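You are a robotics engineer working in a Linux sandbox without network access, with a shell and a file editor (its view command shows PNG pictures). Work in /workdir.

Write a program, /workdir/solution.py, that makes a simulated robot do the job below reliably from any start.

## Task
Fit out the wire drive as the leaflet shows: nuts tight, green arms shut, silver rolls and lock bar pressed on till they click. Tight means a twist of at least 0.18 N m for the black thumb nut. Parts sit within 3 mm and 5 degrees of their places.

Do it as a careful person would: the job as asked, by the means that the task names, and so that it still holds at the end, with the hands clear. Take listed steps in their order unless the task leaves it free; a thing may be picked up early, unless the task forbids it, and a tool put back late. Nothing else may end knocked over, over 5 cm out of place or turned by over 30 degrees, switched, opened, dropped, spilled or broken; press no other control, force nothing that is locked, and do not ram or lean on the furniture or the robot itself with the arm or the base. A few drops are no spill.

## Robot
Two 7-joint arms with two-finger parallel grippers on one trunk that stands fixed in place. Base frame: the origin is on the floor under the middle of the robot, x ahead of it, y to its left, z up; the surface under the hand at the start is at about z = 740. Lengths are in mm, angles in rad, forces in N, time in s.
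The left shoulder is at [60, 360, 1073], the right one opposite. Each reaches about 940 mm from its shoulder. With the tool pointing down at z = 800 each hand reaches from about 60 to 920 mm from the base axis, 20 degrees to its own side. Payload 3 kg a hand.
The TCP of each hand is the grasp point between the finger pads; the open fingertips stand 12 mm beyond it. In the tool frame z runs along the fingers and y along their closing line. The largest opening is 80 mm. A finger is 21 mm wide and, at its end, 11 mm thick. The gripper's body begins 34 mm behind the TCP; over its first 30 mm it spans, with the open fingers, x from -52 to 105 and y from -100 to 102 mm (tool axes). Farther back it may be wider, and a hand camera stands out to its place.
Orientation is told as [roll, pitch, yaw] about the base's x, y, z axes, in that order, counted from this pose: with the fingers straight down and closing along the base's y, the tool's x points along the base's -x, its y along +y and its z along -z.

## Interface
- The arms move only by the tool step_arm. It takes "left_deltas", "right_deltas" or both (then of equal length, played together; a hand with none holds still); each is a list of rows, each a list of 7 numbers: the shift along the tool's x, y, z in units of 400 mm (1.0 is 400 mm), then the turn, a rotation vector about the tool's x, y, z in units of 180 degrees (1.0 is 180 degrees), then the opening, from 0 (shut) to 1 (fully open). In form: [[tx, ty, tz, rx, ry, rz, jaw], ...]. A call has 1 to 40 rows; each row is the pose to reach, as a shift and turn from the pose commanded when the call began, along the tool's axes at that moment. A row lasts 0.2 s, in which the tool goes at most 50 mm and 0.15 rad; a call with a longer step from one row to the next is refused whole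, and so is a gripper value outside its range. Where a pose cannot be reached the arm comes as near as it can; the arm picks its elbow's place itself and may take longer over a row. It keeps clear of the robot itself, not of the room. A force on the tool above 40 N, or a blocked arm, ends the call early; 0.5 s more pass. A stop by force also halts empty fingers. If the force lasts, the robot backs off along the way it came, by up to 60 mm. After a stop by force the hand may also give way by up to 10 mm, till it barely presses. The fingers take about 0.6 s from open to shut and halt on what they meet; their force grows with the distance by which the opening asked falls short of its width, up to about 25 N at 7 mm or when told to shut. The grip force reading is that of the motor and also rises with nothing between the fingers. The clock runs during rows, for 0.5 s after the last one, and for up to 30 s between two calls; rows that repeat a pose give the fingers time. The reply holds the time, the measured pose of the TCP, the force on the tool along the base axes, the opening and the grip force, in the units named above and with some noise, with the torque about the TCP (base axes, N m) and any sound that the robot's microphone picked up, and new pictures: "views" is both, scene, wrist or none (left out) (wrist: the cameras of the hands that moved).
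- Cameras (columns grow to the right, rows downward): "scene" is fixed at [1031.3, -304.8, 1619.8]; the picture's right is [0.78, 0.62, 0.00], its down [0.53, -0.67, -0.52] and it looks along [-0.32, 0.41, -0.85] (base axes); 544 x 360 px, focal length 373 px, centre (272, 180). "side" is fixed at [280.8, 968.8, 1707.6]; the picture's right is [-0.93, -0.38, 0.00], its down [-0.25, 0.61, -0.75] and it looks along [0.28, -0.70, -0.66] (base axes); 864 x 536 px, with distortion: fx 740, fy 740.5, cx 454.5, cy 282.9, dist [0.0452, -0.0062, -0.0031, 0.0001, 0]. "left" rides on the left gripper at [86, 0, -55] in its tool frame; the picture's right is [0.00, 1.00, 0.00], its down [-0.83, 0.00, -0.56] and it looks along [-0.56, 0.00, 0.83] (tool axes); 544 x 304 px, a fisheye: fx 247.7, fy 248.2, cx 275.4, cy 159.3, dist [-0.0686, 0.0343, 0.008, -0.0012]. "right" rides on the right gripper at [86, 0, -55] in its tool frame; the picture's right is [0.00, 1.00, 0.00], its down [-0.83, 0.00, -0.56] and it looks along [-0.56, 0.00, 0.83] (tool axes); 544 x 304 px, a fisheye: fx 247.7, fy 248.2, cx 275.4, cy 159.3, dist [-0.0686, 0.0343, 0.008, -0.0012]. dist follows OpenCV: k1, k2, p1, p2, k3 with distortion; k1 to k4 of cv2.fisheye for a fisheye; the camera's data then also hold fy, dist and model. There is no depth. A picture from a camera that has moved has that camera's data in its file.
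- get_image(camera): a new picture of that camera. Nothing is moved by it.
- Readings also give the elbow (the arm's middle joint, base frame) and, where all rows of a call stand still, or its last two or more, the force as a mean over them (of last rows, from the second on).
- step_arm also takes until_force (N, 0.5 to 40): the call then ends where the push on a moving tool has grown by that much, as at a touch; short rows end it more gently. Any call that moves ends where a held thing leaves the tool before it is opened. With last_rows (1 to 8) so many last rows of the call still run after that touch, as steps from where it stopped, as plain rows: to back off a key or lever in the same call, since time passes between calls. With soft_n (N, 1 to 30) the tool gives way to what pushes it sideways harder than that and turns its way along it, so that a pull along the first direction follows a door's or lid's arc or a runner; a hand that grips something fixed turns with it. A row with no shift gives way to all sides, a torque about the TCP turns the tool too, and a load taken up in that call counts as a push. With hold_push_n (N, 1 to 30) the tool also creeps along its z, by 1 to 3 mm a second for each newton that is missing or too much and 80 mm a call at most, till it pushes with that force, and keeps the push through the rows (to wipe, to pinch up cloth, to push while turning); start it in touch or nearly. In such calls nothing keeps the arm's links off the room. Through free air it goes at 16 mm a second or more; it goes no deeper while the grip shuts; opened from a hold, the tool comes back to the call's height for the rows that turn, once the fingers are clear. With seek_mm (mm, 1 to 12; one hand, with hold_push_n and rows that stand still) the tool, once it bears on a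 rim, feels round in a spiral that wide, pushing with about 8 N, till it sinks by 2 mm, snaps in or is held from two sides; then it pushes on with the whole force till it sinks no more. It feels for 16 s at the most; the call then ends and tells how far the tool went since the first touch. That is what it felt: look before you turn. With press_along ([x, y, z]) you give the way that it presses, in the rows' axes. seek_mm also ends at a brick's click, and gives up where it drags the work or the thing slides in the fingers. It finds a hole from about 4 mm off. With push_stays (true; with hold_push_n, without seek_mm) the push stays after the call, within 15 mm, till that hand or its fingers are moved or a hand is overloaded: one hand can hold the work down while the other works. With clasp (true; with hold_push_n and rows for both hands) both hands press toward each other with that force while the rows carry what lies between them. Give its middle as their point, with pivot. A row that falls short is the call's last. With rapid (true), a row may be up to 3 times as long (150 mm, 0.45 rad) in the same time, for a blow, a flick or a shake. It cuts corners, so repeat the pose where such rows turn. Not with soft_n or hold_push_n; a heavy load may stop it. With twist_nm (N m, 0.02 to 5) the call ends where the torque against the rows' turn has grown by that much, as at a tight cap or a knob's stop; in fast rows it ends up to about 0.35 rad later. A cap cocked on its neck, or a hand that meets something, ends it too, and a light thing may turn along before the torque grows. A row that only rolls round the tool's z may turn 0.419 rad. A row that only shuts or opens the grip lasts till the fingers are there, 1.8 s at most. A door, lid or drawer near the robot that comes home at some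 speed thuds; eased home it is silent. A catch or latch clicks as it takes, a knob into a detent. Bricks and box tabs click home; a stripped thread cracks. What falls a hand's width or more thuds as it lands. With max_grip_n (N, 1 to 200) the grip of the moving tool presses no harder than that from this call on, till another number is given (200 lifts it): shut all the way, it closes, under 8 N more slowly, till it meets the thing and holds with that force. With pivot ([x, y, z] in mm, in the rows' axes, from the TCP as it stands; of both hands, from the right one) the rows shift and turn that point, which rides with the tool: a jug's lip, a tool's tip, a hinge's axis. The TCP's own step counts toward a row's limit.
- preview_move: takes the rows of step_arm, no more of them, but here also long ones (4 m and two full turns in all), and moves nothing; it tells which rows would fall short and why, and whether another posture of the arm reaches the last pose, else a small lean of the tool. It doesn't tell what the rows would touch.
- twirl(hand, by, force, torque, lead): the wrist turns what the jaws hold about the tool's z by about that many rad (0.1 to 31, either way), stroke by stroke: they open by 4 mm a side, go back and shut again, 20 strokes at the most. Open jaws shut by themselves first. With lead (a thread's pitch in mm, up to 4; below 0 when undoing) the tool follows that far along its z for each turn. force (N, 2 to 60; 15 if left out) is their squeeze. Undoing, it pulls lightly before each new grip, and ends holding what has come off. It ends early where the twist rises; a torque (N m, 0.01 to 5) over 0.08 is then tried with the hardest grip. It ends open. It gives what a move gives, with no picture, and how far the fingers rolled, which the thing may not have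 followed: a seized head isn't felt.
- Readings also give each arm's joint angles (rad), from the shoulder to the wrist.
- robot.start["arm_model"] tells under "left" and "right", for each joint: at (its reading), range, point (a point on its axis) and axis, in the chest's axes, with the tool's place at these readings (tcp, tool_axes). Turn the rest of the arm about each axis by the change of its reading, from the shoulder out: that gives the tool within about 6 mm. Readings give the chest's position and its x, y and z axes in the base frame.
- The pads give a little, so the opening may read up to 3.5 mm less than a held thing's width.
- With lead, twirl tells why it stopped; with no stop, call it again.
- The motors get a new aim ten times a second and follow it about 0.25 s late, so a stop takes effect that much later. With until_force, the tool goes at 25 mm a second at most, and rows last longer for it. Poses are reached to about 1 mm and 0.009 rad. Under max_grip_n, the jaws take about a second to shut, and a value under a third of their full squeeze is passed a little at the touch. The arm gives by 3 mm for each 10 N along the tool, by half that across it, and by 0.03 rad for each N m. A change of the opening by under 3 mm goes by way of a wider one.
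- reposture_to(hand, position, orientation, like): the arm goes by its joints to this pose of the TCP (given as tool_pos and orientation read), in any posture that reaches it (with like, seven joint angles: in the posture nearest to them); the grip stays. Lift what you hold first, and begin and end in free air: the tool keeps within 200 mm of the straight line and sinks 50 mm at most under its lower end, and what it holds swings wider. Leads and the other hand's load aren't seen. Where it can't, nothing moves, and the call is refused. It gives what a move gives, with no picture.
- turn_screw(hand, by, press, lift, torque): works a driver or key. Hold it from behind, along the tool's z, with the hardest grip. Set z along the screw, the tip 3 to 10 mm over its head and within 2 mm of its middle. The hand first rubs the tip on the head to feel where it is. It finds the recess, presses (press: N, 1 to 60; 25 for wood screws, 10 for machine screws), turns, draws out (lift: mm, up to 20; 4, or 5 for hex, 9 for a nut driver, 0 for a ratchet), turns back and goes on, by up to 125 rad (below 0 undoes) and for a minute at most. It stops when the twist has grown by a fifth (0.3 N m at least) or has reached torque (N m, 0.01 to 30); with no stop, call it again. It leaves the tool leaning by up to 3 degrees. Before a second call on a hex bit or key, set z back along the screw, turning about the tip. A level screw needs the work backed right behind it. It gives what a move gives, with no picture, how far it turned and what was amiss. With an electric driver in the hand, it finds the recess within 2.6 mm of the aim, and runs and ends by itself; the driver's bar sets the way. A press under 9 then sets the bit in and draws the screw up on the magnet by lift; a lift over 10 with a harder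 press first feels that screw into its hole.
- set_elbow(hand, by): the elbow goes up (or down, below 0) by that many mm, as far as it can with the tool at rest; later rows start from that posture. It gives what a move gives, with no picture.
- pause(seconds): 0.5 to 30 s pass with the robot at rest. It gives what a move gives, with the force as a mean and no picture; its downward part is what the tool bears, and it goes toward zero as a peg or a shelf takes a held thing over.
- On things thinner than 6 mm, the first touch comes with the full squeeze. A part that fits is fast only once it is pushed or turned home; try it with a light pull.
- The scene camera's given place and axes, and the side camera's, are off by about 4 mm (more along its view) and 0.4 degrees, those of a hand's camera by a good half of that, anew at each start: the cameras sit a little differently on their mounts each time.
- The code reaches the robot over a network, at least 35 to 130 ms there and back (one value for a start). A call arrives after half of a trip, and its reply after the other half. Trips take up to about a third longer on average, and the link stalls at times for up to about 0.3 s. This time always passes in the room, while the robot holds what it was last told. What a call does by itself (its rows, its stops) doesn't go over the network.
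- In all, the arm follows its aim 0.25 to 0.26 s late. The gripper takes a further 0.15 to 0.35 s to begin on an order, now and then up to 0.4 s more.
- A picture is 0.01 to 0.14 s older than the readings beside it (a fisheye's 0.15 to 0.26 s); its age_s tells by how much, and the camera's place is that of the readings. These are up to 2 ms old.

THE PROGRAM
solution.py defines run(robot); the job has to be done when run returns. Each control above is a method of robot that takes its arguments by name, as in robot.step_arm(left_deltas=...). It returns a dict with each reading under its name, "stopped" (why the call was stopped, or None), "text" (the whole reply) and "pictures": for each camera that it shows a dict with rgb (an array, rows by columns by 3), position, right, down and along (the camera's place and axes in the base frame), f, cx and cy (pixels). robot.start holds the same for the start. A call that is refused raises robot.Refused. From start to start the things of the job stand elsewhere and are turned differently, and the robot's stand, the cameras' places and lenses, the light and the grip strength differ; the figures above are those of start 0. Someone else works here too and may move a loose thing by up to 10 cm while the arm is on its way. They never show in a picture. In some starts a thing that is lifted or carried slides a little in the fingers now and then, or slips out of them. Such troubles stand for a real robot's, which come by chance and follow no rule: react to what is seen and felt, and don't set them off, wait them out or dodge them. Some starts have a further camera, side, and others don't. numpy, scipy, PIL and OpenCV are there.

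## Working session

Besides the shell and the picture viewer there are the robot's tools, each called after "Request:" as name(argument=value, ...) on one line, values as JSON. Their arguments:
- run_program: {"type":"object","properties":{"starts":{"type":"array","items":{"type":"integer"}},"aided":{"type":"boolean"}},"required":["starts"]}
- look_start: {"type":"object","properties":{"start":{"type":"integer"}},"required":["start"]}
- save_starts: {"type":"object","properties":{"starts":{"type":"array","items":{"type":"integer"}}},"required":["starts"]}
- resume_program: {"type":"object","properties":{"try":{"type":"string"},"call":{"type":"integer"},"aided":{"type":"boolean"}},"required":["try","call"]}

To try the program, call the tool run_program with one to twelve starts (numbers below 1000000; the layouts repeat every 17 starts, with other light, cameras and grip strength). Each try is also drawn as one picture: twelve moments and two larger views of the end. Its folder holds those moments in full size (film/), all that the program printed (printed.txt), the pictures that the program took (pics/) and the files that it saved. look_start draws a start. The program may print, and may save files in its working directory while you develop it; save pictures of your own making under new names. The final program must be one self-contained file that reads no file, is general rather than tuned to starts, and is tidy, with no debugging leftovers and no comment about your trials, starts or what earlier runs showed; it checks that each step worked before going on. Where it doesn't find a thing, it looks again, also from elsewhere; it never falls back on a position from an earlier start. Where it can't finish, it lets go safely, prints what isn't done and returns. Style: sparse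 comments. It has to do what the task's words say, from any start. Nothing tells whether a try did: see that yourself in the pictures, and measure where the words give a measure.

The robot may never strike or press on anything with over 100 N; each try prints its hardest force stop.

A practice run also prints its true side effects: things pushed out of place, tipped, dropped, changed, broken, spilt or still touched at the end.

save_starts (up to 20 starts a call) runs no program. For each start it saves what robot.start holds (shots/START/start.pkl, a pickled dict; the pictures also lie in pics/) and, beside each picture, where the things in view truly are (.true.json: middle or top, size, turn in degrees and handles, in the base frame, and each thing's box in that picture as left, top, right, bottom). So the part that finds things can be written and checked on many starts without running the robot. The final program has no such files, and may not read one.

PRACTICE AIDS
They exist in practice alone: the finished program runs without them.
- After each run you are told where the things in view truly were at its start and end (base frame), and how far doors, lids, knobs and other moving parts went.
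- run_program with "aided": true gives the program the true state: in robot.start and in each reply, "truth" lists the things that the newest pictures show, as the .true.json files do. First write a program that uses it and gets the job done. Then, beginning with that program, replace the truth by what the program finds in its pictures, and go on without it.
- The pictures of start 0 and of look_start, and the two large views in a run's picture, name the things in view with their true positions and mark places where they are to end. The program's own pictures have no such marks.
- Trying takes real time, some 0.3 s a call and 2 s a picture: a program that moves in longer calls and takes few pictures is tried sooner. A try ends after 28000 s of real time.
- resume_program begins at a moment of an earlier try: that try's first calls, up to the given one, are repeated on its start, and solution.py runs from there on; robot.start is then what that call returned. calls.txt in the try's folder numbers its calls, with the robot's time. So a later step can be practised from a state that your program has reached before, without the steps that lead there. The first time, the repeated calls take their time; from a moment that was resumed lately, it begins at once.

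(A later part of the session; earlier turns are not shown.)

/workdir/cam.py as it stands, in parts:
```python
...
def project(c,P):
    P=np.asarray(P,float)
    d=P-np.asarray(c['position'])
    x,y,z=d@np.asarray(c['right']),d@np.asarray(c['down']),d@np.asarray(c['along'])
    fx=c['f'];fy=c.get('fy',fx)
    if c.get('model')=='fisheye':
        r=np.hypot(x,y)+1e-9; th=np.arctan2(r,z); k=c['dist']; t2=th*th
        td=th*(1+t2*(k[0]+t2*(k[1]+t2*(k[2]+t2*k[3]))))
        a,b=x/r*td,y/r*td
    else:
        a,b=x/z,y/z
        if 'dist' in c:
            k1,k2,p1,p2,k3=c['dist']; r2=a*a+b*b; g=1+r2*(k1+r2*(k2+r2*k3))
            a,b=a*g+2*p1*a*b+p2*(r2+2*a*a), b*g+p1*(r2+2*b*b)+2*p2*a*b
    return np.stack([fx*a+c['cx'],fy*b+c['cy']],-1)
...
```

Request:
run_program(starts=[0], aided=true)

```text
start 0: the program ran to its end; ended at 71 s after 52 calls; force stops 2, the hardest at 41 N; side effects: none; picture: runs/004_start0/film.png
truly, at the start (base frame, mm): gold drive roll middle [670.0, 233.0, 746.0], turned -106.0 degrees; gold drive roll middle [651.0, 325.0, 746.0], turned -126.0 degrees; blue wire guide middle [817.0, 384.0, 757.0], turned -59.0 degrees; yellow wire guide middle [809.0, 328.0, 757.0], turned -64.0 degrees; white wire guide middle [745.0, 261.0, 757.0], turned -56.0 degrees; black thumb nut middle [633.0, 138.0, 752.0], turned -82.0 degrees; silver pressure roll middle [604.0, -101.0, 746.0], turned -110.0 degrees; black thumb nut middle [898.0, 238.0, 752.0], turned -95.0 degrees; silver pressure roll middle [640.0, -203.0, 746.0], turned -99.0 degrees; red lock bar middle [821.0, -116.0, 748.0], turned -112.0 degrees; right pressure arm middle [789.0, -12.0, 787.0], turned to 45.0 degrees (shut 0.0, open 45.0); left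 pressure arm middle [789.0, 112.0, 787.0], turned to 45.0 degrees (shut 0.0, open 45.0)
truly, at the end (base frame, mm): gold drive roll middle [670.0, 233.0, 746.0], turned -106.0 degrees; gold drive roll middle [651.0, 325.0, 746.0], turned -126.0 degrees; blue wire guide middle [817.0, 384.0, 757.0], turned -59.0 degrees; yellow wire guide middle [809.0, 328.0, 757.0], turned -64.0 degrees; white wire guide middle [745.0, 261.0, 757.0], turned -56.0 degrees; black thumb nut middle [633.0, 138.0, 752.0], turned -82.0 degrees; silver pressure roll middle [604.0, -101.0, 746.0], turned -110.0 degrees; black thumb nut middle [898.0, 238.0, 752.0], turned -95.0 degrees; silver pressure roll middle [640.0, -203.0, 746.0], turned -99.0 degrees; red lock bar middle [821.0, -116.0, 748.0], turned -112.0 degrees; left pressure arm middle [789.0, 112.0, 787.0], turned to 45.0 degrees (shut 0.0, open 45.0); right pressure arm middle [789.0, -12.0, 787.0], turned to 45.0 degrees (shut 0.0, open 45.0); leaflet middle [1028.0, -37.0, 873.0], turned -88.0 degrees
truly, parts that move: right pressure arm turns from 0 (shut) to 45 (open) degrees: 45 at the start, 45 to 45 on the way, 45 at the end; left pressure arm turns from 0 (shut) to 45 (open) degrees: 45 at the start, 45 to 45 on the way, 45 at the end
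9] [0.485, 0.822, -0.087, 1.304, 0.073, 1.021, 1.885]
5 [742.9  46.3 890.4] [0.007, -0.005, -0.798] [0.229, 0.862, 0.293, 1.265, -0.262, 1.044, -0.241]
6 [740.6  45.2 889.6] [-0.005, -0.007, -1.569] [0.145, 0.888, 0.421, 1.26, -0.361, 1.07, -0.969]
7 [699.9  61.8 851.4] [-0.004, 0.005, -1.569] [0.077, 0.808, 0.449, 1.525, -0.414, 0.908, -0.906]
8 [779.5  64.4 856.2] [0.002, -0.002, -1.571] [0.152, 1.059, 0.414, 1.035, -0.4, 1.117, -1.025]
9 [703.4  86.4 848.3] [0.005, -0.504, -0.011] [0.663, 0.663, -0.293, 1.925, -0.351, 0.126, 0.799]
10 [779.3  71.  859.9] [-0.002, -0.497, 0.012] [0.531, 0.81, -0.175, 1.587, -0.271, 0.309, 0.689]
SHORT [811.62800227  70.         857.3037276 ] [806.8  70.8 856.7] ['left hand out of reach, approached as far as the arm can: row 5 (row 5: the arm is stretched; short by 5.0 mm and 0.07 rad)'] None
11 [806.8  70.8 856.7] [-0.002, 0.031, -0.002] [0.347, 1.293, 0.063, 0.527, -0.049, 1.353, 0.375]
12 [744.5  86.5 839.4] [0.001, 0.3, -0.004] [0.305, 1.159, 0.105, 0.785, 0.005, 1.482, 0.358]
13 [639.6 130.2 808.9] [0.0, -0.497, -0.799] [-0.127, 0.661, 0.45, 2.192, -0.133, -0.079, -0.485]
14 [686.6 232.6 798.8] [-0.004, -0.402, 0.002] [0.442, 0.653, -0.197, 2.101, 0.244, 0.01, 0.065]
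15 [716.2 233.6 786.2] [0.004, 0.302, 0.0] [0.3, 0.927, -0.164, 1.367, 0.197, 1.164, 0.073]
16 [766.5 259.9 809.1] [0.002, -0.297, 0.004] [0.335, 0.777, -0.194, 1.747, 0.215, 0.344, 0.028]
SHORT [ 550.  350. 1000.] [548.6 351.5 997.6] [] None
SHORT [ 649.87871436 -101.          786.02978352] [ 647.4 -103.6  791.5] [] stopped in row 6 (right hand): the force on the tool passed its limit at 40 N (the readings are from after the stop); the commanded pose is now the measured one
17 [ 647.4 -103.6  791.5] [0.002, 0.293, 0.002] [0.258, 0.815, 0.154, 1.566, -0.003, 1.042, 0.379]
SHORT [ 844.  -116.   817.6] [ 648.7 -102.8  791.2] [] stopped in row 2 (right hand): the force on the tool passed its limit at 41 N (the readings are from after the stop); the commanded pose is now the measured one
18 [ 648.7 -102.8  791.2] [0.005, 0.297, 0.029] [0.257, 0.822, 0.155, 1.552, -0.009, 1.054, 0.358]
19 [744.5  50.7 891. ] [0.005, 0.0, 0.003] [0.489, 1.107, 0.11, 0.791, -0.099, 1.246, 0.567]
20 [740.5  52.2 889.7] [0.0, 0.005, 1.569] [0.405, 1.114, 0.307, 0.808, -0.293, 1.255, -0.932]
21 [743.1  47.  890.6] [-0.002, 0.0, -0.799] [0.548, 1.086, -0.023, 0.826, 0.019, 1.234, 1.33]
22 [711.1  50.5 877.1] [-0.002, -0.396, 0.002] [0.637, 0.778, -0.07, 1.522, -0.339, 0.536, 0.86]
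```

```bash
cd /workdir && ls runs/004_start0/film; python3 -c "
import pickle,cv2,numpy as np
def L(k):
    p=pickle.load(open(f'runs/004_start0/drv{k}.pkl','rb'))['pictures']
    return list(p.values())[0]['rgb'][::-1,::-1]
for n,ks in [('a',[7,9,10,12,13,17])]:
  ims=[L(k) for k in ks]
  g=np.vstack([np.hstack(ims[:2]),np.hstack(ims[2:4]),np.hstack(ims[4:])])
  cv2.imwrite(f'v/{n}.png',cv2.resize(g,None,fx=1.6,fy=1.6,interpolation=cv2.INTER_CUBIC)[...,::-1])
"
```

```text
00_0s.png
01_6s.png
02_13s.png
03_20s.png
04_26s.png
05_32s.png
06_43s.png
07_50s.png
08_56s.png
09_63s.png
10_68s.png
11_71s.png
```

View /workdir/v/a.png

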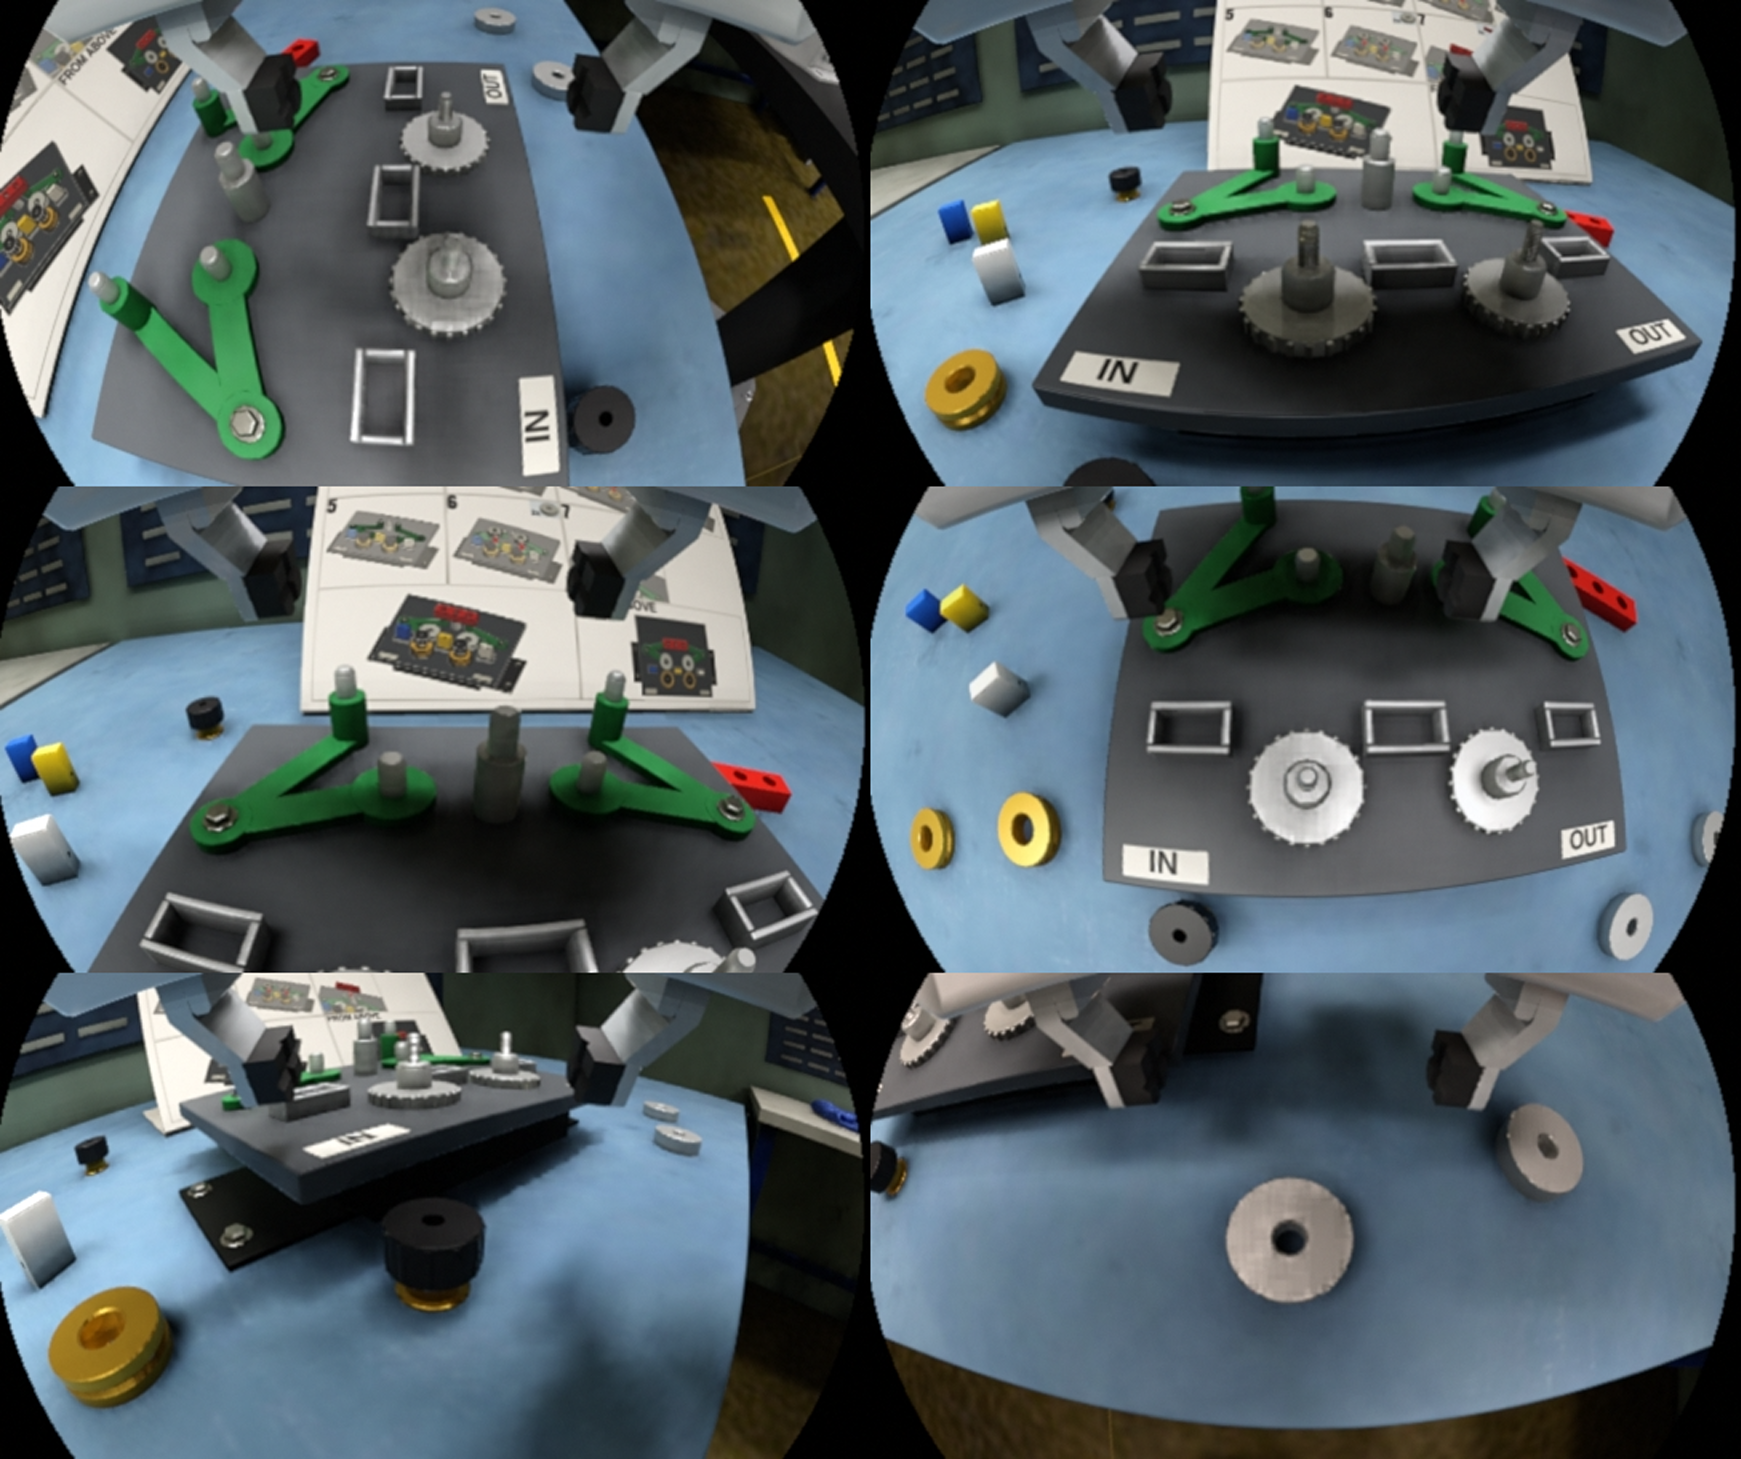

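View /workdir/runs/004_start0/film.png

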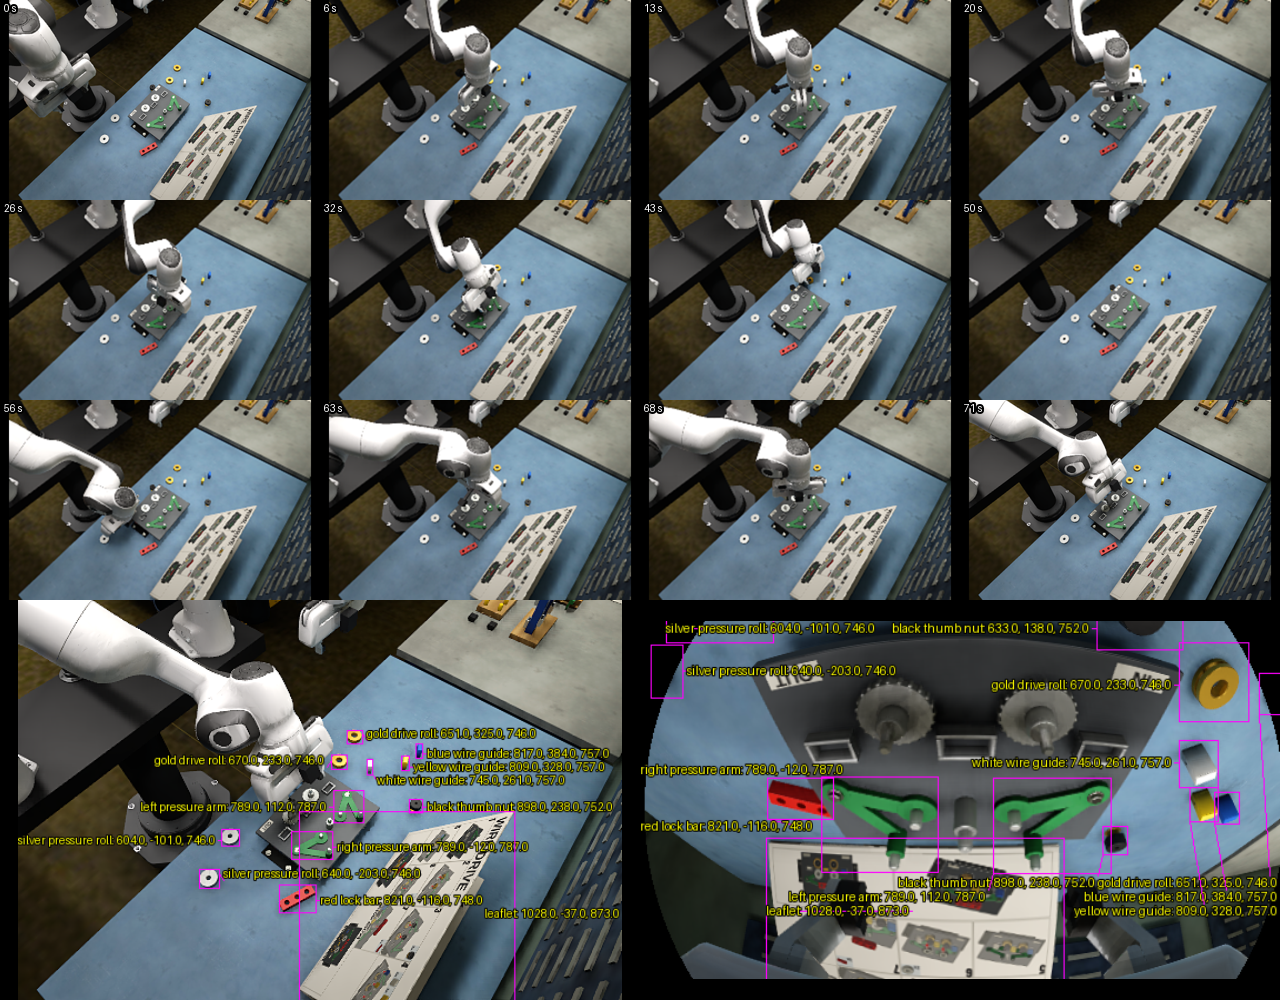

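```bash
cd /workdir && cat > vt.py <<'E'
import pickle,cv2,numpy as np
from cam import *
def L(k,run='004_start0',pre='drv'):
    o=pickle.load(open(f'runs/{run}/{pre}{k}.pkl','rb'))
    c=list(o['pictures'].values())[0];c['pose']=o.get('pose');c['hand']=list(o['pictures'])[0]
    return c
def ortho(c,x0,x1,y0,y1,z,s=4,grid=10):
    Y,X=np.meshgrid(np.arange(y1,y0,-1/s),np.arange(x1,x0,-1/s))
    uv=project(c,np.stack([X,Y,X*0+z],-1)).astype(np.float32)
    im=cv2.remap(c['rgb'],uv[...,0],uv[...,1],cv2.INTER_CUBIC)
    if grid:
        for x in range(int(np.ceil(x0/grid))*grid,int(x1),grid):
            r=int((x1-x)*s);cv2.putText(im,str(x),(0,r+4),0,0.35,(255,255,0),1)
            for y in range(int(np.ceil(y0/grid))*grid,int(y1),grid):
                q=int((y1-y)*s);cv2.circle(im,(q,r),1,(255,0,255),-1)
        for y in range(int(np.ceil(y0/grid))*grid,int(y1),grid):
            cv2.putText(im,str(y),(int((y1-y)*s)-10,10),0,0.35,(255,255,0),1)
    return im
def save(n,im): cv2.imwrite(f'v/{n}.png',np.ascontiguousarray(im[...,::-1]))
E
python3 -c "
from vt import *
save('a',np.hstack([ortho(L(1),630,860,-80,180,780,3.6),ortho(L(6),630,860,-80,180,780,3.6)]))
"
```

```text
(no output)
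```

View /workdir/v/a.png

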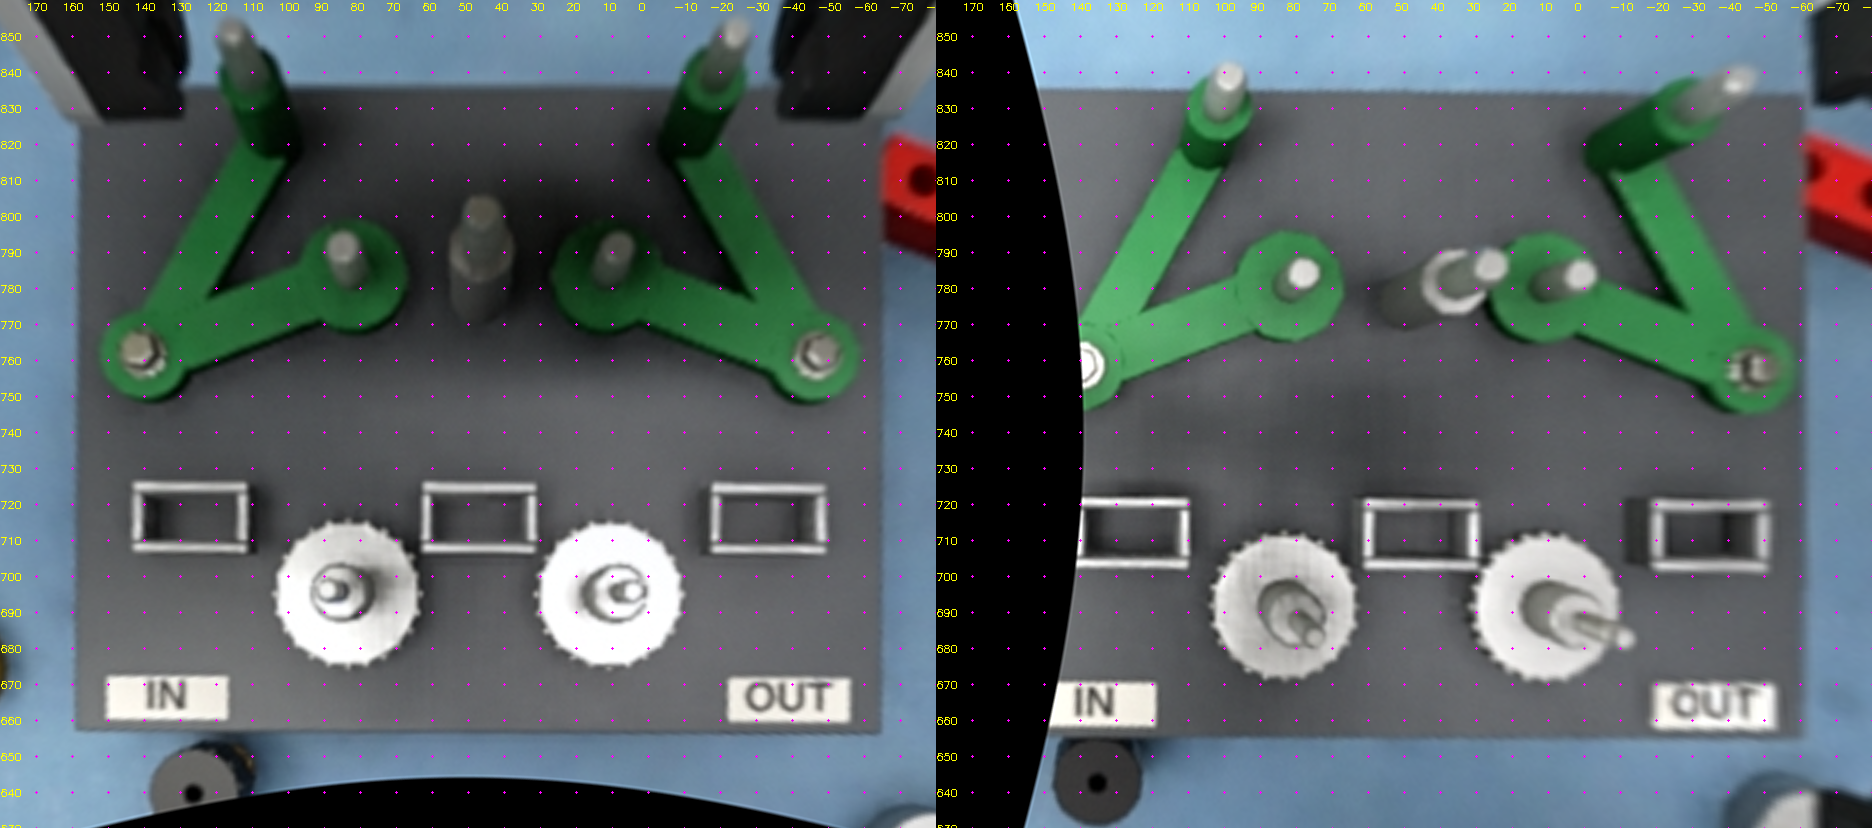

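```bash
cd /workdir && cat > geo.py <<'E'
from vt import *
from scipy.spatial.transform import Rotation as Rot
from scipy.optimize import least_squares
from scipy.ndimage import map_coordinates
def cyl(x,y,r,z0,z1,n=24):
    a=np.arange(n)*2*np.pi/n
    return (np.stack([x+r*np.cos(a),y+r*np.sin(a)],1),z0,z1)
def box(x,y,sx,sy,z0,z1,yaw=0):
    c,s=np.cos(yaw),np.sin(yaw)
    q=np.array([[1,-1],[1,1],[-1,1],[-1,-1]])*[sx/2,sy/2]
    return (q@np.array([[c,s],[-s,c]])+[x,y],z0,z1)
def planes(S):
    V,z0,z1=S;e=np.roll(V,-1,0)-V;n=np.stack([e[:,1],-e[:,0],0*e[:,0]],1);n/=np.linalg.norm(n,axis=1,keepdims=True)
    d=(n[:,:2]*V).sum(1)
    return np.vstack([n,[0,0,1],[0,0,-1]]),np.r_[d,z1,-z0]
def hidden(P,eye,solids,m=0.25):
    out=np.zeros(len(P),bool)
    for S in solids:
        n,d=planes(S);a=P@n.T-(d-m);b=(eye-P)@n.T
        with np.errstate(all='ignore'): t=-a/b
        lo=np.where(b<0,t,0).max(1);hi=np.where(b>0,t,1).min(1)
        out|=(lo<hi)
    return out
def samples(S,eye,kinds,step=2.0):
    V,z0,z1=S;n,d=planes(S);front=(n@eye>d)[:-2];N=len(V);out=[]
    for i in range(N):
        j=(i+1)%N;m=max(1,int(np.linalg.norm(V[j]-V[i])/step))
        for f in (np.arange(m)+.5)/m:
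            if 't' in kinds: out.append((i,j,f,1,0))
            if 'b' in kinds and front[i]: out.append((i,j,f,0,0))
        if 's' in kinds and front[i]!=front[i-1]:
            m=max(1,int((z1-z0)/step))
            for f in (np.arange(m)+.5)/m: out.append((i,i,0,f,1))
    return np.array(out).reshape(-1,5)
def pts(S,sm):
    V,z0,z1=S;i=sm[:,0].astype(int);j=sm[:,1].astype(int)
    P=np.c_[V[i]+(V[j]-V[i])*sm[:,2:3],z0+(z1-z0)*sm[:,3]]
    T=np.c_[V[j]-V[i],sm[:,4]]
    return P,T/np.linalg.norm(T,axis=1,keepdims=True)
def corr(c,x):
    c=dict(c);A=np.array([c['right'],c['down'],c['along']]).T
    Rt=c['pose'][1]
    c['position']=c['position']+Rt@x[:3]
    A=Rot.from_rotvec(Rt@x[3:]/200).as_matrix()@A
    c['right'],c['down'],c['along']=A.T
    return c
def edges(img,uv,nr,W):
    s=np.arange(-W-1,W+1.01,.5);tn=np.stack([-nr[:,1],nr[:,0]],1)
    prof=0
    for o in (-1,0,1):
        q=(uv+o*tn)[:,None]+nr[:,None]*s[None,:,None]
        prof=prof+cv2.remap(img,q[...,0].astype(np.float32),q[...,1].astype(np.float32),cv2.INTER_CUBIC)
    g=np.linalg.norm(prof[:,2:]-prof[:,:-2],axis=2)/3;s=s[1:-1]
    pk=(g[:,1:-1]>=g[:,2:])&(g[:,1:-1]>g[:,:-2])
    sc=np.sqrt(g[:,1:-1])*pk*np.exp(-(s[1:-1]/W)**2)
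    k=sc.argmax(1)+1;r=np.arange(len(k));a,b,c=g[r,k-1],g[r,k],g[r,k+1]
    off=s[k]+.5*np.clip(.5*(a-c)/(a-2*b+c-1e-9),-.5,.5)
    return off,b*(sc.max(1)>0)
def fingers(c,uv):
    return (uv[:,1]>205)&(np.abs(np.abs(uv[:,0]-c['cx'])-135)<70)|(uv[:,1]>285)|(uv[:,1]<3)|(np.hypot(uv[:,0]-c['cx'],uv[:,1]-c['cy'])>255)
def fit(views,model,G,free,Ws,show=None):
    cal={'left':G.setdefault('_l',np.zeros(6)),'right':G.setdefault('_r',np.zeros(6))}
    usecal='cal' in free;free=[f for f in free if f!='cal']
    for W in Ws:
        M=model(G);obs=[]
        for c in views:
            cc=corr(c,cal[c['hand']]);eye=cc['position'];img=cv2.GaussianBlur(c['rgb'].astype(np.float32),(0,0),.6 if W<4 else 1)
            o=[]
            for k,(S,kinds) in enumerate(M):
                sm=samples(S,eye,kinds.replace('n',''))
                if not len(sm): continue
                P,T=pts(S,sm);uv=project(cc,P);t=project(cc,P+T*.5)-uv;t/=np.linalg.norm(t,axis=1,keepdims=True)
                ok=~hidden(P,eye,[s for q,(s,kk) in enumerate(M) if 'n' not in kk and q!=k])&~fingers(c,uv)
                if not ok.any(): continue
                nr=np.stack([t[:,1],-t[:,0]],1)[ok];uv=uv[ok];off,g=edges(img,uv,nr,W)
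                w=np.clip((g-3)/15,0,1)
                o.append((k,sm[ok],uv+nr*off[:,None],nr,w))
            obs.append(o)
        def res(x):
            g=dict(G);g.update(zip(free,x));M=model(g);r=[]
            cl={'left':x[-12:-6],'right':x[-6:]} if usecal else cal
            for c,o in zip(views,obs):
                if not o: continue
                cc=corr(c,cl[c['hand']])
                P=np.vstack([pts(M[k][0],sm)[0] for k,sm,*_ in o]);q,nr,w=[np.concatenate([a[i] for a in o]) for i in (2,3,4)]
                r.append(((project(cc,P)-q)*nr).sum(1)*w)
            return np.r_[np.concatenate(r),(x-x0)*.02]
        x0=np.array([G[f] for f in free]+(list(cal['left'])+list(cal['right']) if usecal else []),float)
        s=least_squares(res,x0,loss='cauchy',f_scale=W/5,max_nfev=6)
        G.update(zip(free,s.x))
        if usecal: cal['left'][:]=s.x[-12:-6];cal['right'][:]=s.x[-6:]
        print(W,len(s.fun),np.median(np.abs(s.fun)).round(3),cal['left'].round(2),cal['right'].round(2))
    print({k:round(float(G[k]),2) for k in free})
def draw(c,model,G,z=3):
    cc=corr(c,G['_l' if c['hand']=='left' else '_r']);M=model(G)
    im=cv2.resize(c['rgb'],None,fx=z,fy=z,interpolation=cv2.INTER_CUBIC)
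    for k,(S,kinds) in enumerate(M):
        sm=samples(S,cc['position'],kinds,1.)
        if not len(sm): continue
        P,T=pts(S,sm);ok=~hidden(P,cc['position'],[s for q,(s,kk) in enumerate(M) if 'n' not in kk and q!=k])
        for u in (project(cc,P[ok])+.5)*z-.5: cv2.circle(im,tuple(int(a*16) for a in u),12,(255,0,255),-1,cv2.LINE_AA,4)
    return im[::-1,::-1]
G0=dict(X=760,Y=50,Z=776,p0=-103,p1=75,pw=112,lu=-94,lv=86,lsu=12,lsv=34,gu=-66,gv=36,gr=19.5,gh=6,hr=7.5,hh=18,sr=3,sh=34,ku=-46,kv=80,ksu=18.5,ksv=31,kh=10,kiu=13,kiv=25,
 pv=92,pr=12,ah=6,ru=21,rv=34,rr=14.5,qr=4,qh=18,hu=62,hv=57,nr=7,nh=26,mr=4,mh=40,cu=19,cr=8,ch=26,dr=4,dh=40,aw=16,bw=14)
def drive(g):
    X,Y,Z=g['X'],g['Y'],g['Z'];M=[]
    M.append((box(X+(g['p0']+g['p1'])/2,Y,g['p1']-g['p0'],2*g['pw'],Z-10,Z),'t'))
    for s in (1,-1):
        M.append((box(X+g['lu'],Y+s*g['lv'],g['lsu'],g['lsv'],Z,Z+.1),'tn'))
        x,y=X+g['gu'],Y+s*g['gv']
        M+=[(cyl(x,y,g['gr'],Z,Z+g['gh']),'t'),(cyl(x,y,g['hr'],Z+g['gh'],Z+g['hh']),'tsb'),(cyl(x,y,g['sr'],Z+g['hh'],Z+g['sh'],16),'ts')]
        A=Z+g['ah']
        p=np.array([X,Y+s*g['pv']]);r=np.array([X+g['ru'],Y+s*g['rv']]);h=np.array([X+g['hu'],Y+s*g['hv']])
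        M+=[(cyl(*p,g['pr'],Z,A+.3),'t'),(cyl(*r,g['rr'],Z,A+.3),'t'),(cyl(*r,g['qr'],A,Z+g['qh'],16),'ts'),(cyl(*h,g['nr'],Z,Z+g['nh']),'ts'),(cyl(*h,g['mr'],Z+g['nh'],Z+g['mh'],16),'ts')]
        for e,w in ((r,g['aw']),(h,g['bw'])):
            d=e-p;M.append((box(*(p+d/2),np.linalg.norm(d),w,Z,A+.3,np.arctan2(d[1],d[0])),'t'))
    for s in (1,0,-1):
        M+=[(box(X+g['ku'],Y+s*g['kv'],g['ksu'],g['ksv'],Z,Z+g['kh']),'t'),(box(X+g['ku'],Y+s*g['kv'],g['kiu'],g['kiv'],Z,Z+g['kh']+.01),'tn')]
    M+=[(cyl(X+g['cu'],Y,g['cr'],Z,Z+g['ch']),'tsb'),(cyl(X+g['cu'],Y,g['dr'],Z+g['ch'],Z+g['dh'],16),'ts')]
    return M
if __name__=='__main__':
    views=[L(k) for k in [0,1,2,3,4,5,6,7,8,9,10,11,12,19,20,21,22]]
    G=dict(G0)
    fit(views,drive,G,['Z','p0','p1','pw','cal'],[10,8,5])
    fit(views,drive,G,[k for k in G0 if k not in('X','Y','pv')]+['cal'],[5,4,3,3,2])
    pickle.dump(G,open('G.pkl','wb'))
    save('a',np.vstack([draw(views[k],drive,G) for k in (7,9)]))
E
time python3 geo.py
```

```text
10 23784 0.922 [ 1.4   0.7  -1.39 -1.36 -0.21 -0.9 ] [ 3.11 -0.39 -2.03  1.02 -0.58 -1.09]
8 23958 0.674 [ 1.94  1.38 -1.72 -1.01 -0.62 -0.74] [ 3.47 -0.95 -2.62  0.68 -0.58 -1.28]
5 23999 0.548 [ 2.01  1.67 -1.76 -0.8  -0.72 -0.67] [ 3.71 -0.89 -2.52  0.75 -0.88 -1.27]
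{'Z': 778.07, 'p0': -104.91, 'p1': 79.29, 'pw': 114.58}
5 24021 0.459 [ 1.81  1.74 -1.85 -0.7  -0.83 -0.69] [ 3.48 -0.91 -2.61  0.73 -1.   -1.24]
4 23680 0.387 [ 1.65  1.62 -2.44 -0.74 -0.64 -0.76] [ 3.23 -1.26 -3.13  0.49 -0.78 -1.37]
3 23675 0.369 [ 1.64  1.54 -2.51 -0.8  -0.64 -0.79] [ 3.17 -1.26 -3.13  0.48 -0.78 -1.38]
3 23748 0.379 [ 1.65  1.5  -2.52 -0.83 -0.65 -0.81] [ 3.2  -1.31 -3.12  0.45 -0.82 -1.39]
2 23694 0.352 [ 1.59  1.44 -2.61 -0.89 -0.58 -0.8 ] [ 3.08 -1.34 -3.15  0.43 -0.73 -1.4 ]
{'Z': 779.3, 'p0': -104.81, 'p1': 78.83, 'pw': 114.13, 'lu': -94.88, 'lv': 87.94, 'lsu': 12.43, 'lsv': 34.48, 'gu': -65.65, 'gv': 35.73, 'gr': 19.52, 'gh': 6.5, 'hr': 7.55, 'hh': 17.63, 'sr': 2.65, 'sh': 32.0, 'ku': -45.12, 'kv': 78.64, 'ksu': 18.8, 'ksv': 29.62, 'kh': 8.87, 'kiu': 13.94, 'kiv': 27.94, 'pr': 12.01, 'ah': 5.6, 'ru': 21.92, 'rv': 35.01, 'rr': 14.99, 'qr': 3.92, 'qh': 18.99, 'hu': 60.75, 'hv': 56.93, 'nr': 7.71, 'nh': 23.64, 'mr': 3.94, 'mh': 36.1, 'cu': 18.44, 'cr': 7.72, 'ch': 23.93, 'dr': 3.99, 'dh': 38.14, 'aw': 16.08, 'bw': 13.77}
real	2m3.630s
user	2m10.243s
sys	0m0.532s
```

View /workdir/v/a.png

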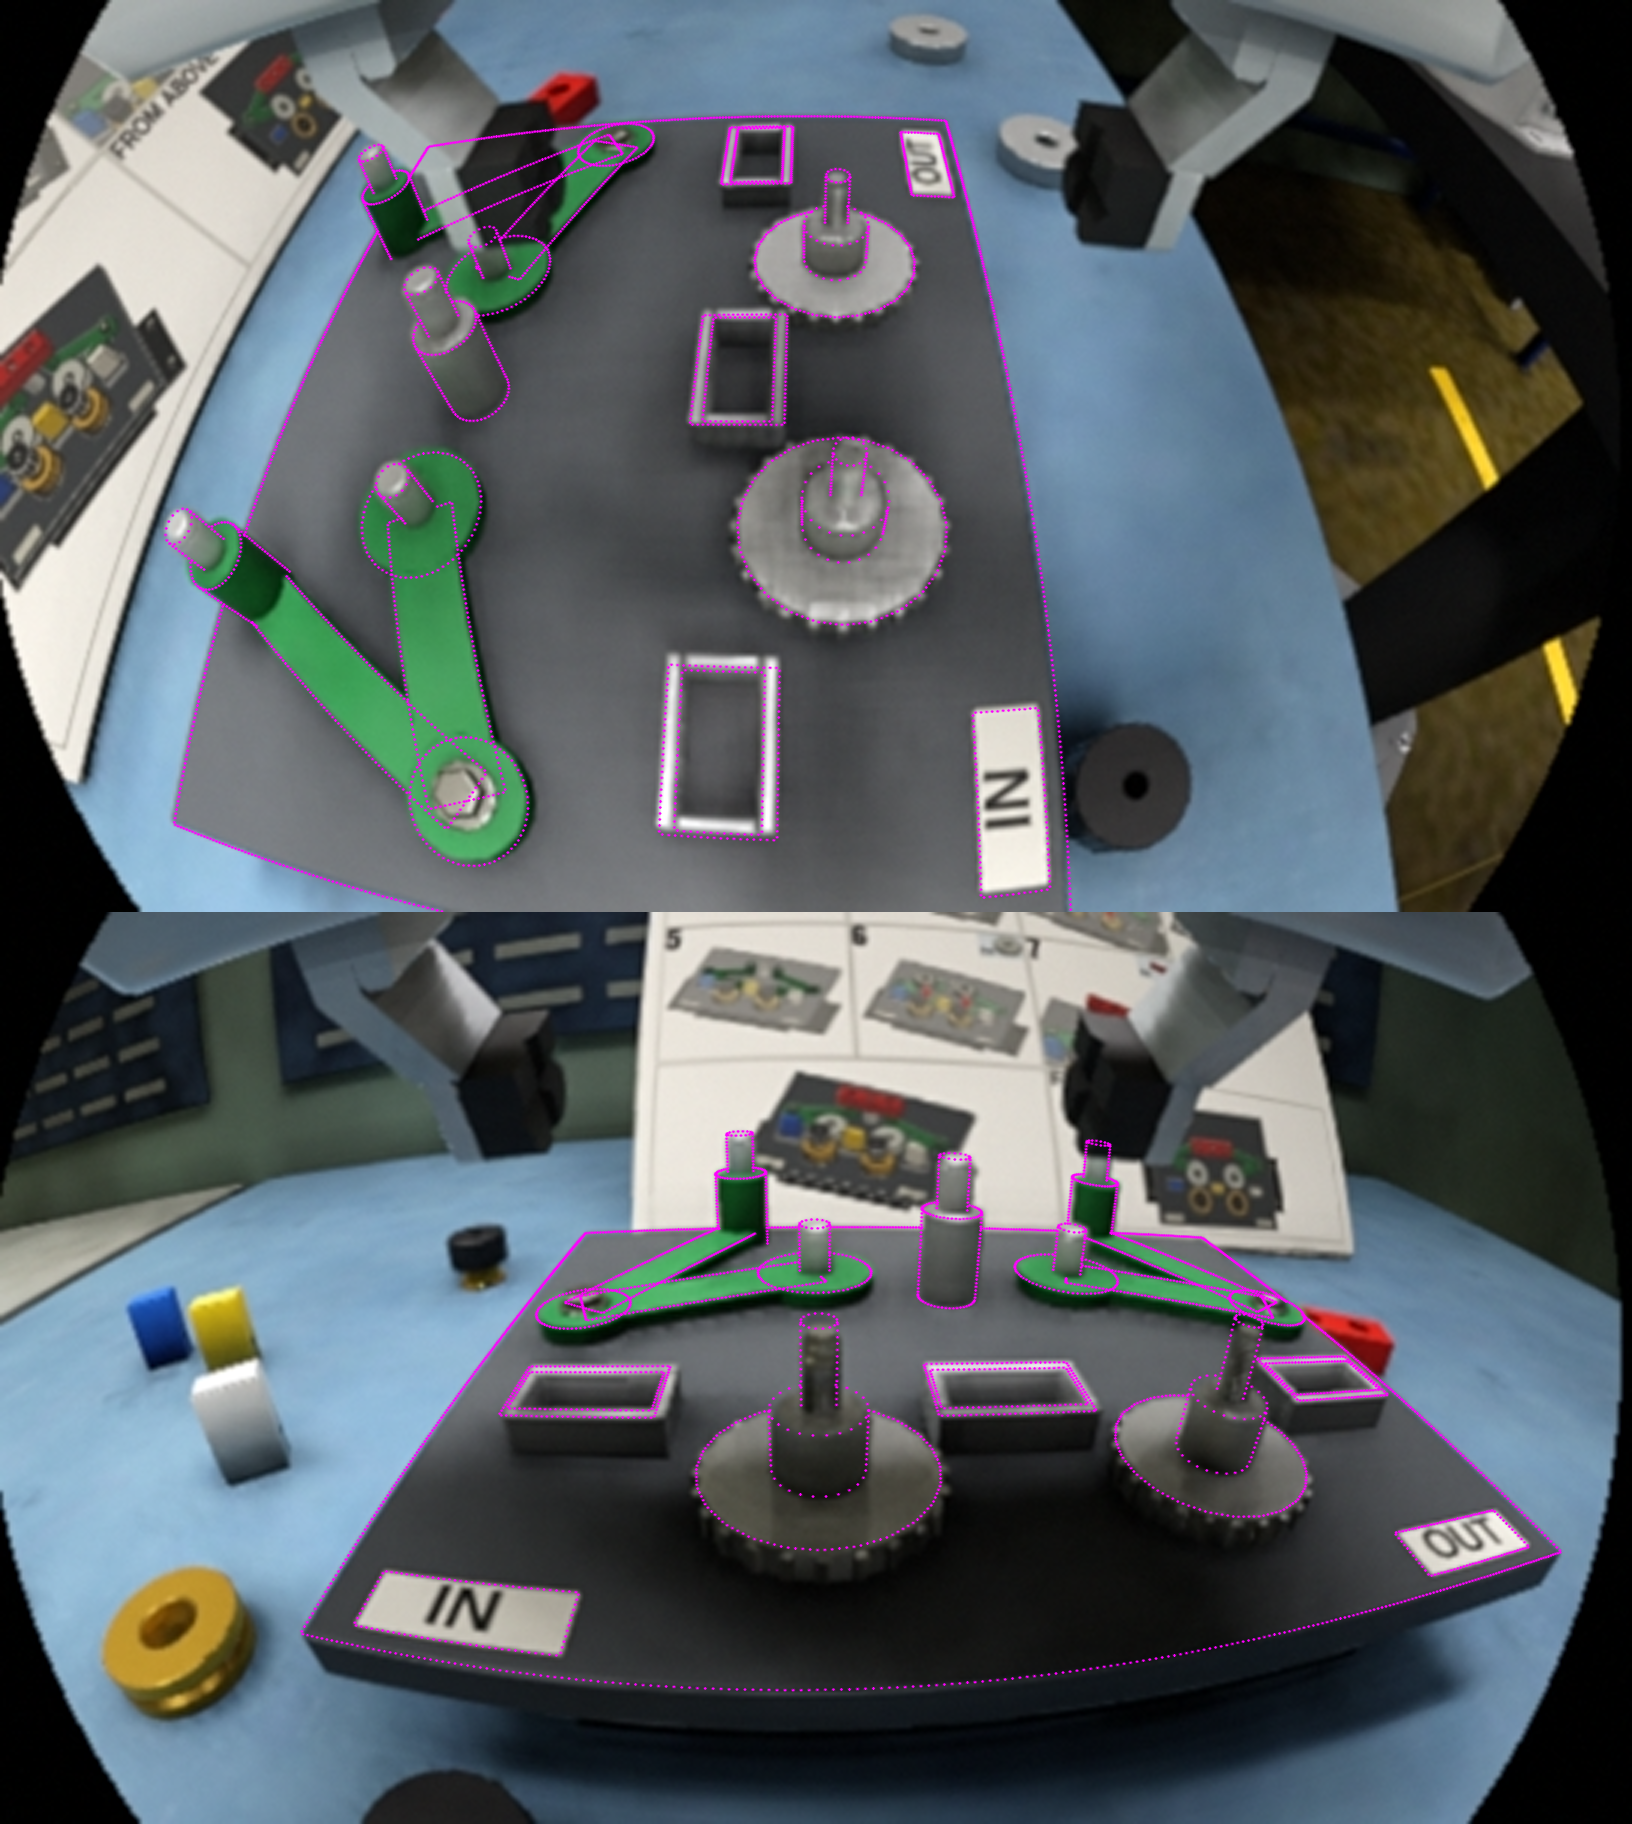

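```bash
cd /workdir && cat > geo2.py <<'E'
from geo import *
G=pickle.load(open('G.pkl','rb'))
G.update(kv=80,ksv=31,kiv=26,ksu=19,kiu=14)
ids=[0,1,2,3,4,5,6,7,8,9,10,11,12,19,20,21,22]
views=[L(k) for k in ids]
M=drive(G)
def observe(c,x,W):
    cc=corr(c,x);eye=cc['position'];img=cv2.GaussianBlur(c['rgb'].astype(np.float32),(0,0),.6);o=[]
    for k,(S,kinds) in enumerate(M):
        sm=samples(S,eye,kinds)
        P,T=pts(S,sm);uv=project(cc,P);t=project(cc,P+T*.5)-uv;t/=np.linalg.norm(t,axis=1,keepdims=True)
        ok=~hidden(P,eye,[s for q,(s,kk) in enumerate(M) if 'n' not in kk and q!=k])&~fingers(c,uv)
        if not ok.any(): continue
        nr=np.stack([t[:,1],-t[:,0]],1)[ok];uv=uv[ok];off,g=edges(img,uv,nr,W)
        o.append((P[ok],uv+nr*off[:,None],nr,np.clip((g-3)/15,0,1)))
    return [np.concatenate([a[i] for a in o]) for i in range(4)]
for i,c in zip(ids,views):
    x0=G['_l' if c['hand']=='left' else '_r'];x=x0.copy()
    for W in (4,3,2):
        P,q,nr,w=observe(c,x,W)
        s=least_squares(lambda x:((project(corr(c,x),P)-q)*nr).sum(1)*w,x,loss='cauchy',f_scale=W/5);x=s.x
    # equivalent shift of the drive
    cc=corr(c,x0)
    s2=least_squares(lambda y:((project(cc,P+y)-q)*nr).sum(1)*w,np.zeros(3),loss='cauchy',f_scale=.4)
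    Rt=c['pose'][1]
    print(i,c['hand'],np.median(np.abs(s.fun[w>.5])).round(3),(x-x0).round(2),'shift',s2.x.round(2),np.median(np.abs(s2.fun[w>.5])).round(3),'mount',(Rt.T@(c['position']-c['pose'][0])).round(1),(Rt.T@c['along']).round(4))
E
python3 geo2.py
```

```text
0 left 0.185 [ 0.47  0.68  0.67  0.28 -0.61 -0.04] shift [-0.03 -0.41  0.31] 0.204 mount [ 86.   -1.  -53.8] [-5.630e-01 -3.000e-04  8.265e-01]
1 left 0.174 [ 0.02  0.82  0.42  0.5  -0.18 -0.01] shift [-0.06 -0.34  0.35] 0.176 mount [ 85.6  -1.1 -53.8] [-0.5623 -0.      0.8269]
2 left 0.278 [-0.05  0.78  0.25  0.44 -0.33 -0.02] shift [-0.31 -0.35 -0.01] 0.293 mount [ 86.4  -1.  -53.9] [-5.622e-01 -8.000e-04  8.269e-01]
3 left 0.205 [-0.77  0.41  0.12  0.33  0.16 -0.21] shift [-0.28 -0.57  0.19] 0.227 mount [ 86.6  -0.4 -53.7] [-0.5641 -0.0013  0.8256]
4 left 0.23 [-1.06 -0.16  0.32  0.33 -0.03 -0.09] shift [-0.5  -1.04  0.27] 0.245 mount [ 86.7   0.6 -53.9] [-0.5628 -0.0014  0.8265]
5 left 0.18 [ 0.46  0.33  0.19  0.39 -0.17 -0.01] shift [ 0.23 -0.2   0.1 ] 0.202 mount [ 85.2  -0.8 -53.7] [-5.618e-01 -2.000e-04  8.272e-01]
6 left 0.249 [ 0.65  0.03  0.24  0.64 -0.1  -0.1 ] shift [ 0.52 -0.55  0.2 ] 0.268 mount [ 84.5  -0.2 -53.8] [-5.614e-01 -7.000e-04  8.277e-01]
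7 left 0.25 [ 0.49  0.47  0.18  0.91 -0.19  0.17] shift [ 0.26 -0.28  0.25] 0.307 mount [ 84.7  -0.4 -54. ] [-5.612e-01 -2.000e-04  8.277e-01]
8 left 0.266 [ 0.93  0.09  0.55  1.21 -0.52 -0.02] shift [ 0.74 -0.61  0.08] 0.344 mount [ 84.8  -0.  -54. ] [-5.609e-01 -7.000e-04  8.278e-01]
9 left 0.342 [ 0.01  0.63  0.16  0.31 -0.26 -0.09] shift [-0.14 -0.37 -0.07] 0.371 mount [ 86.3  -0.9 -54. ] [-5.635e-01  5.000e-04  8.261e-01]
10 left 0.226 [ 0.42  0.61  0.22  0.13 -0.43 -0.05] shift [ 0.17 -0.49  0.13] 0.231 mount [ 86.   -0.9 -54.3] [-0.5634 -0.0012  0.8262]
11 left 0.245 [ 0.14  1.    0.2   0.49 -0.3  -0.06] shift [-0.06 -0.55  0.04] 0.269 mount [ 85.8  -1.3 -54. ] [-5.618e-01  5.000e-04  8.273e-01]
12 left 0.224 [ 0.15  0.83  0.2   0.71 -0.28  0.24] shift [ 0.02 -0.24 -0.09] 0.239 mount [ 85.3  -1.3 -53.5] [-0.5619  0.002   0.8272]
19 right 0.173 [-0.24  0.04  0.07  0.08  0.14  0.12] shift [-0.13  0.08  0.15] 0.182 mount [ 86.5  -0.3 -55.2] [-5.626e-01 -6.000e-04  8.268e-01]
20 right 0.242 [ 0.03 -0.25 -0.06  0.07  0.36  0.03] shift [-0.32  0.33  0.12] 0.235 mount [ 85.6   0.7 -55.2] [-0.5627 -0.0009  0.8266]
21 right 0.185 [-0.49  0.51 -0.45  0.05  0.22  0.18] shift [-0.49 -0.06 -0.32] 0.2 mount [ 86.1  -0.6 -54.8] [-5.623e-01  2.000e-04  8.269e-01]
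22 right 0.277 [ 0.14  0.37 -0.2   0.19  0.14  0.13] shift [ 0.24 -0.15 -0.01] 0.266 mount [ 86.2  -0.1 -55.1] [-0.5633 -0.001   0.8263]
```

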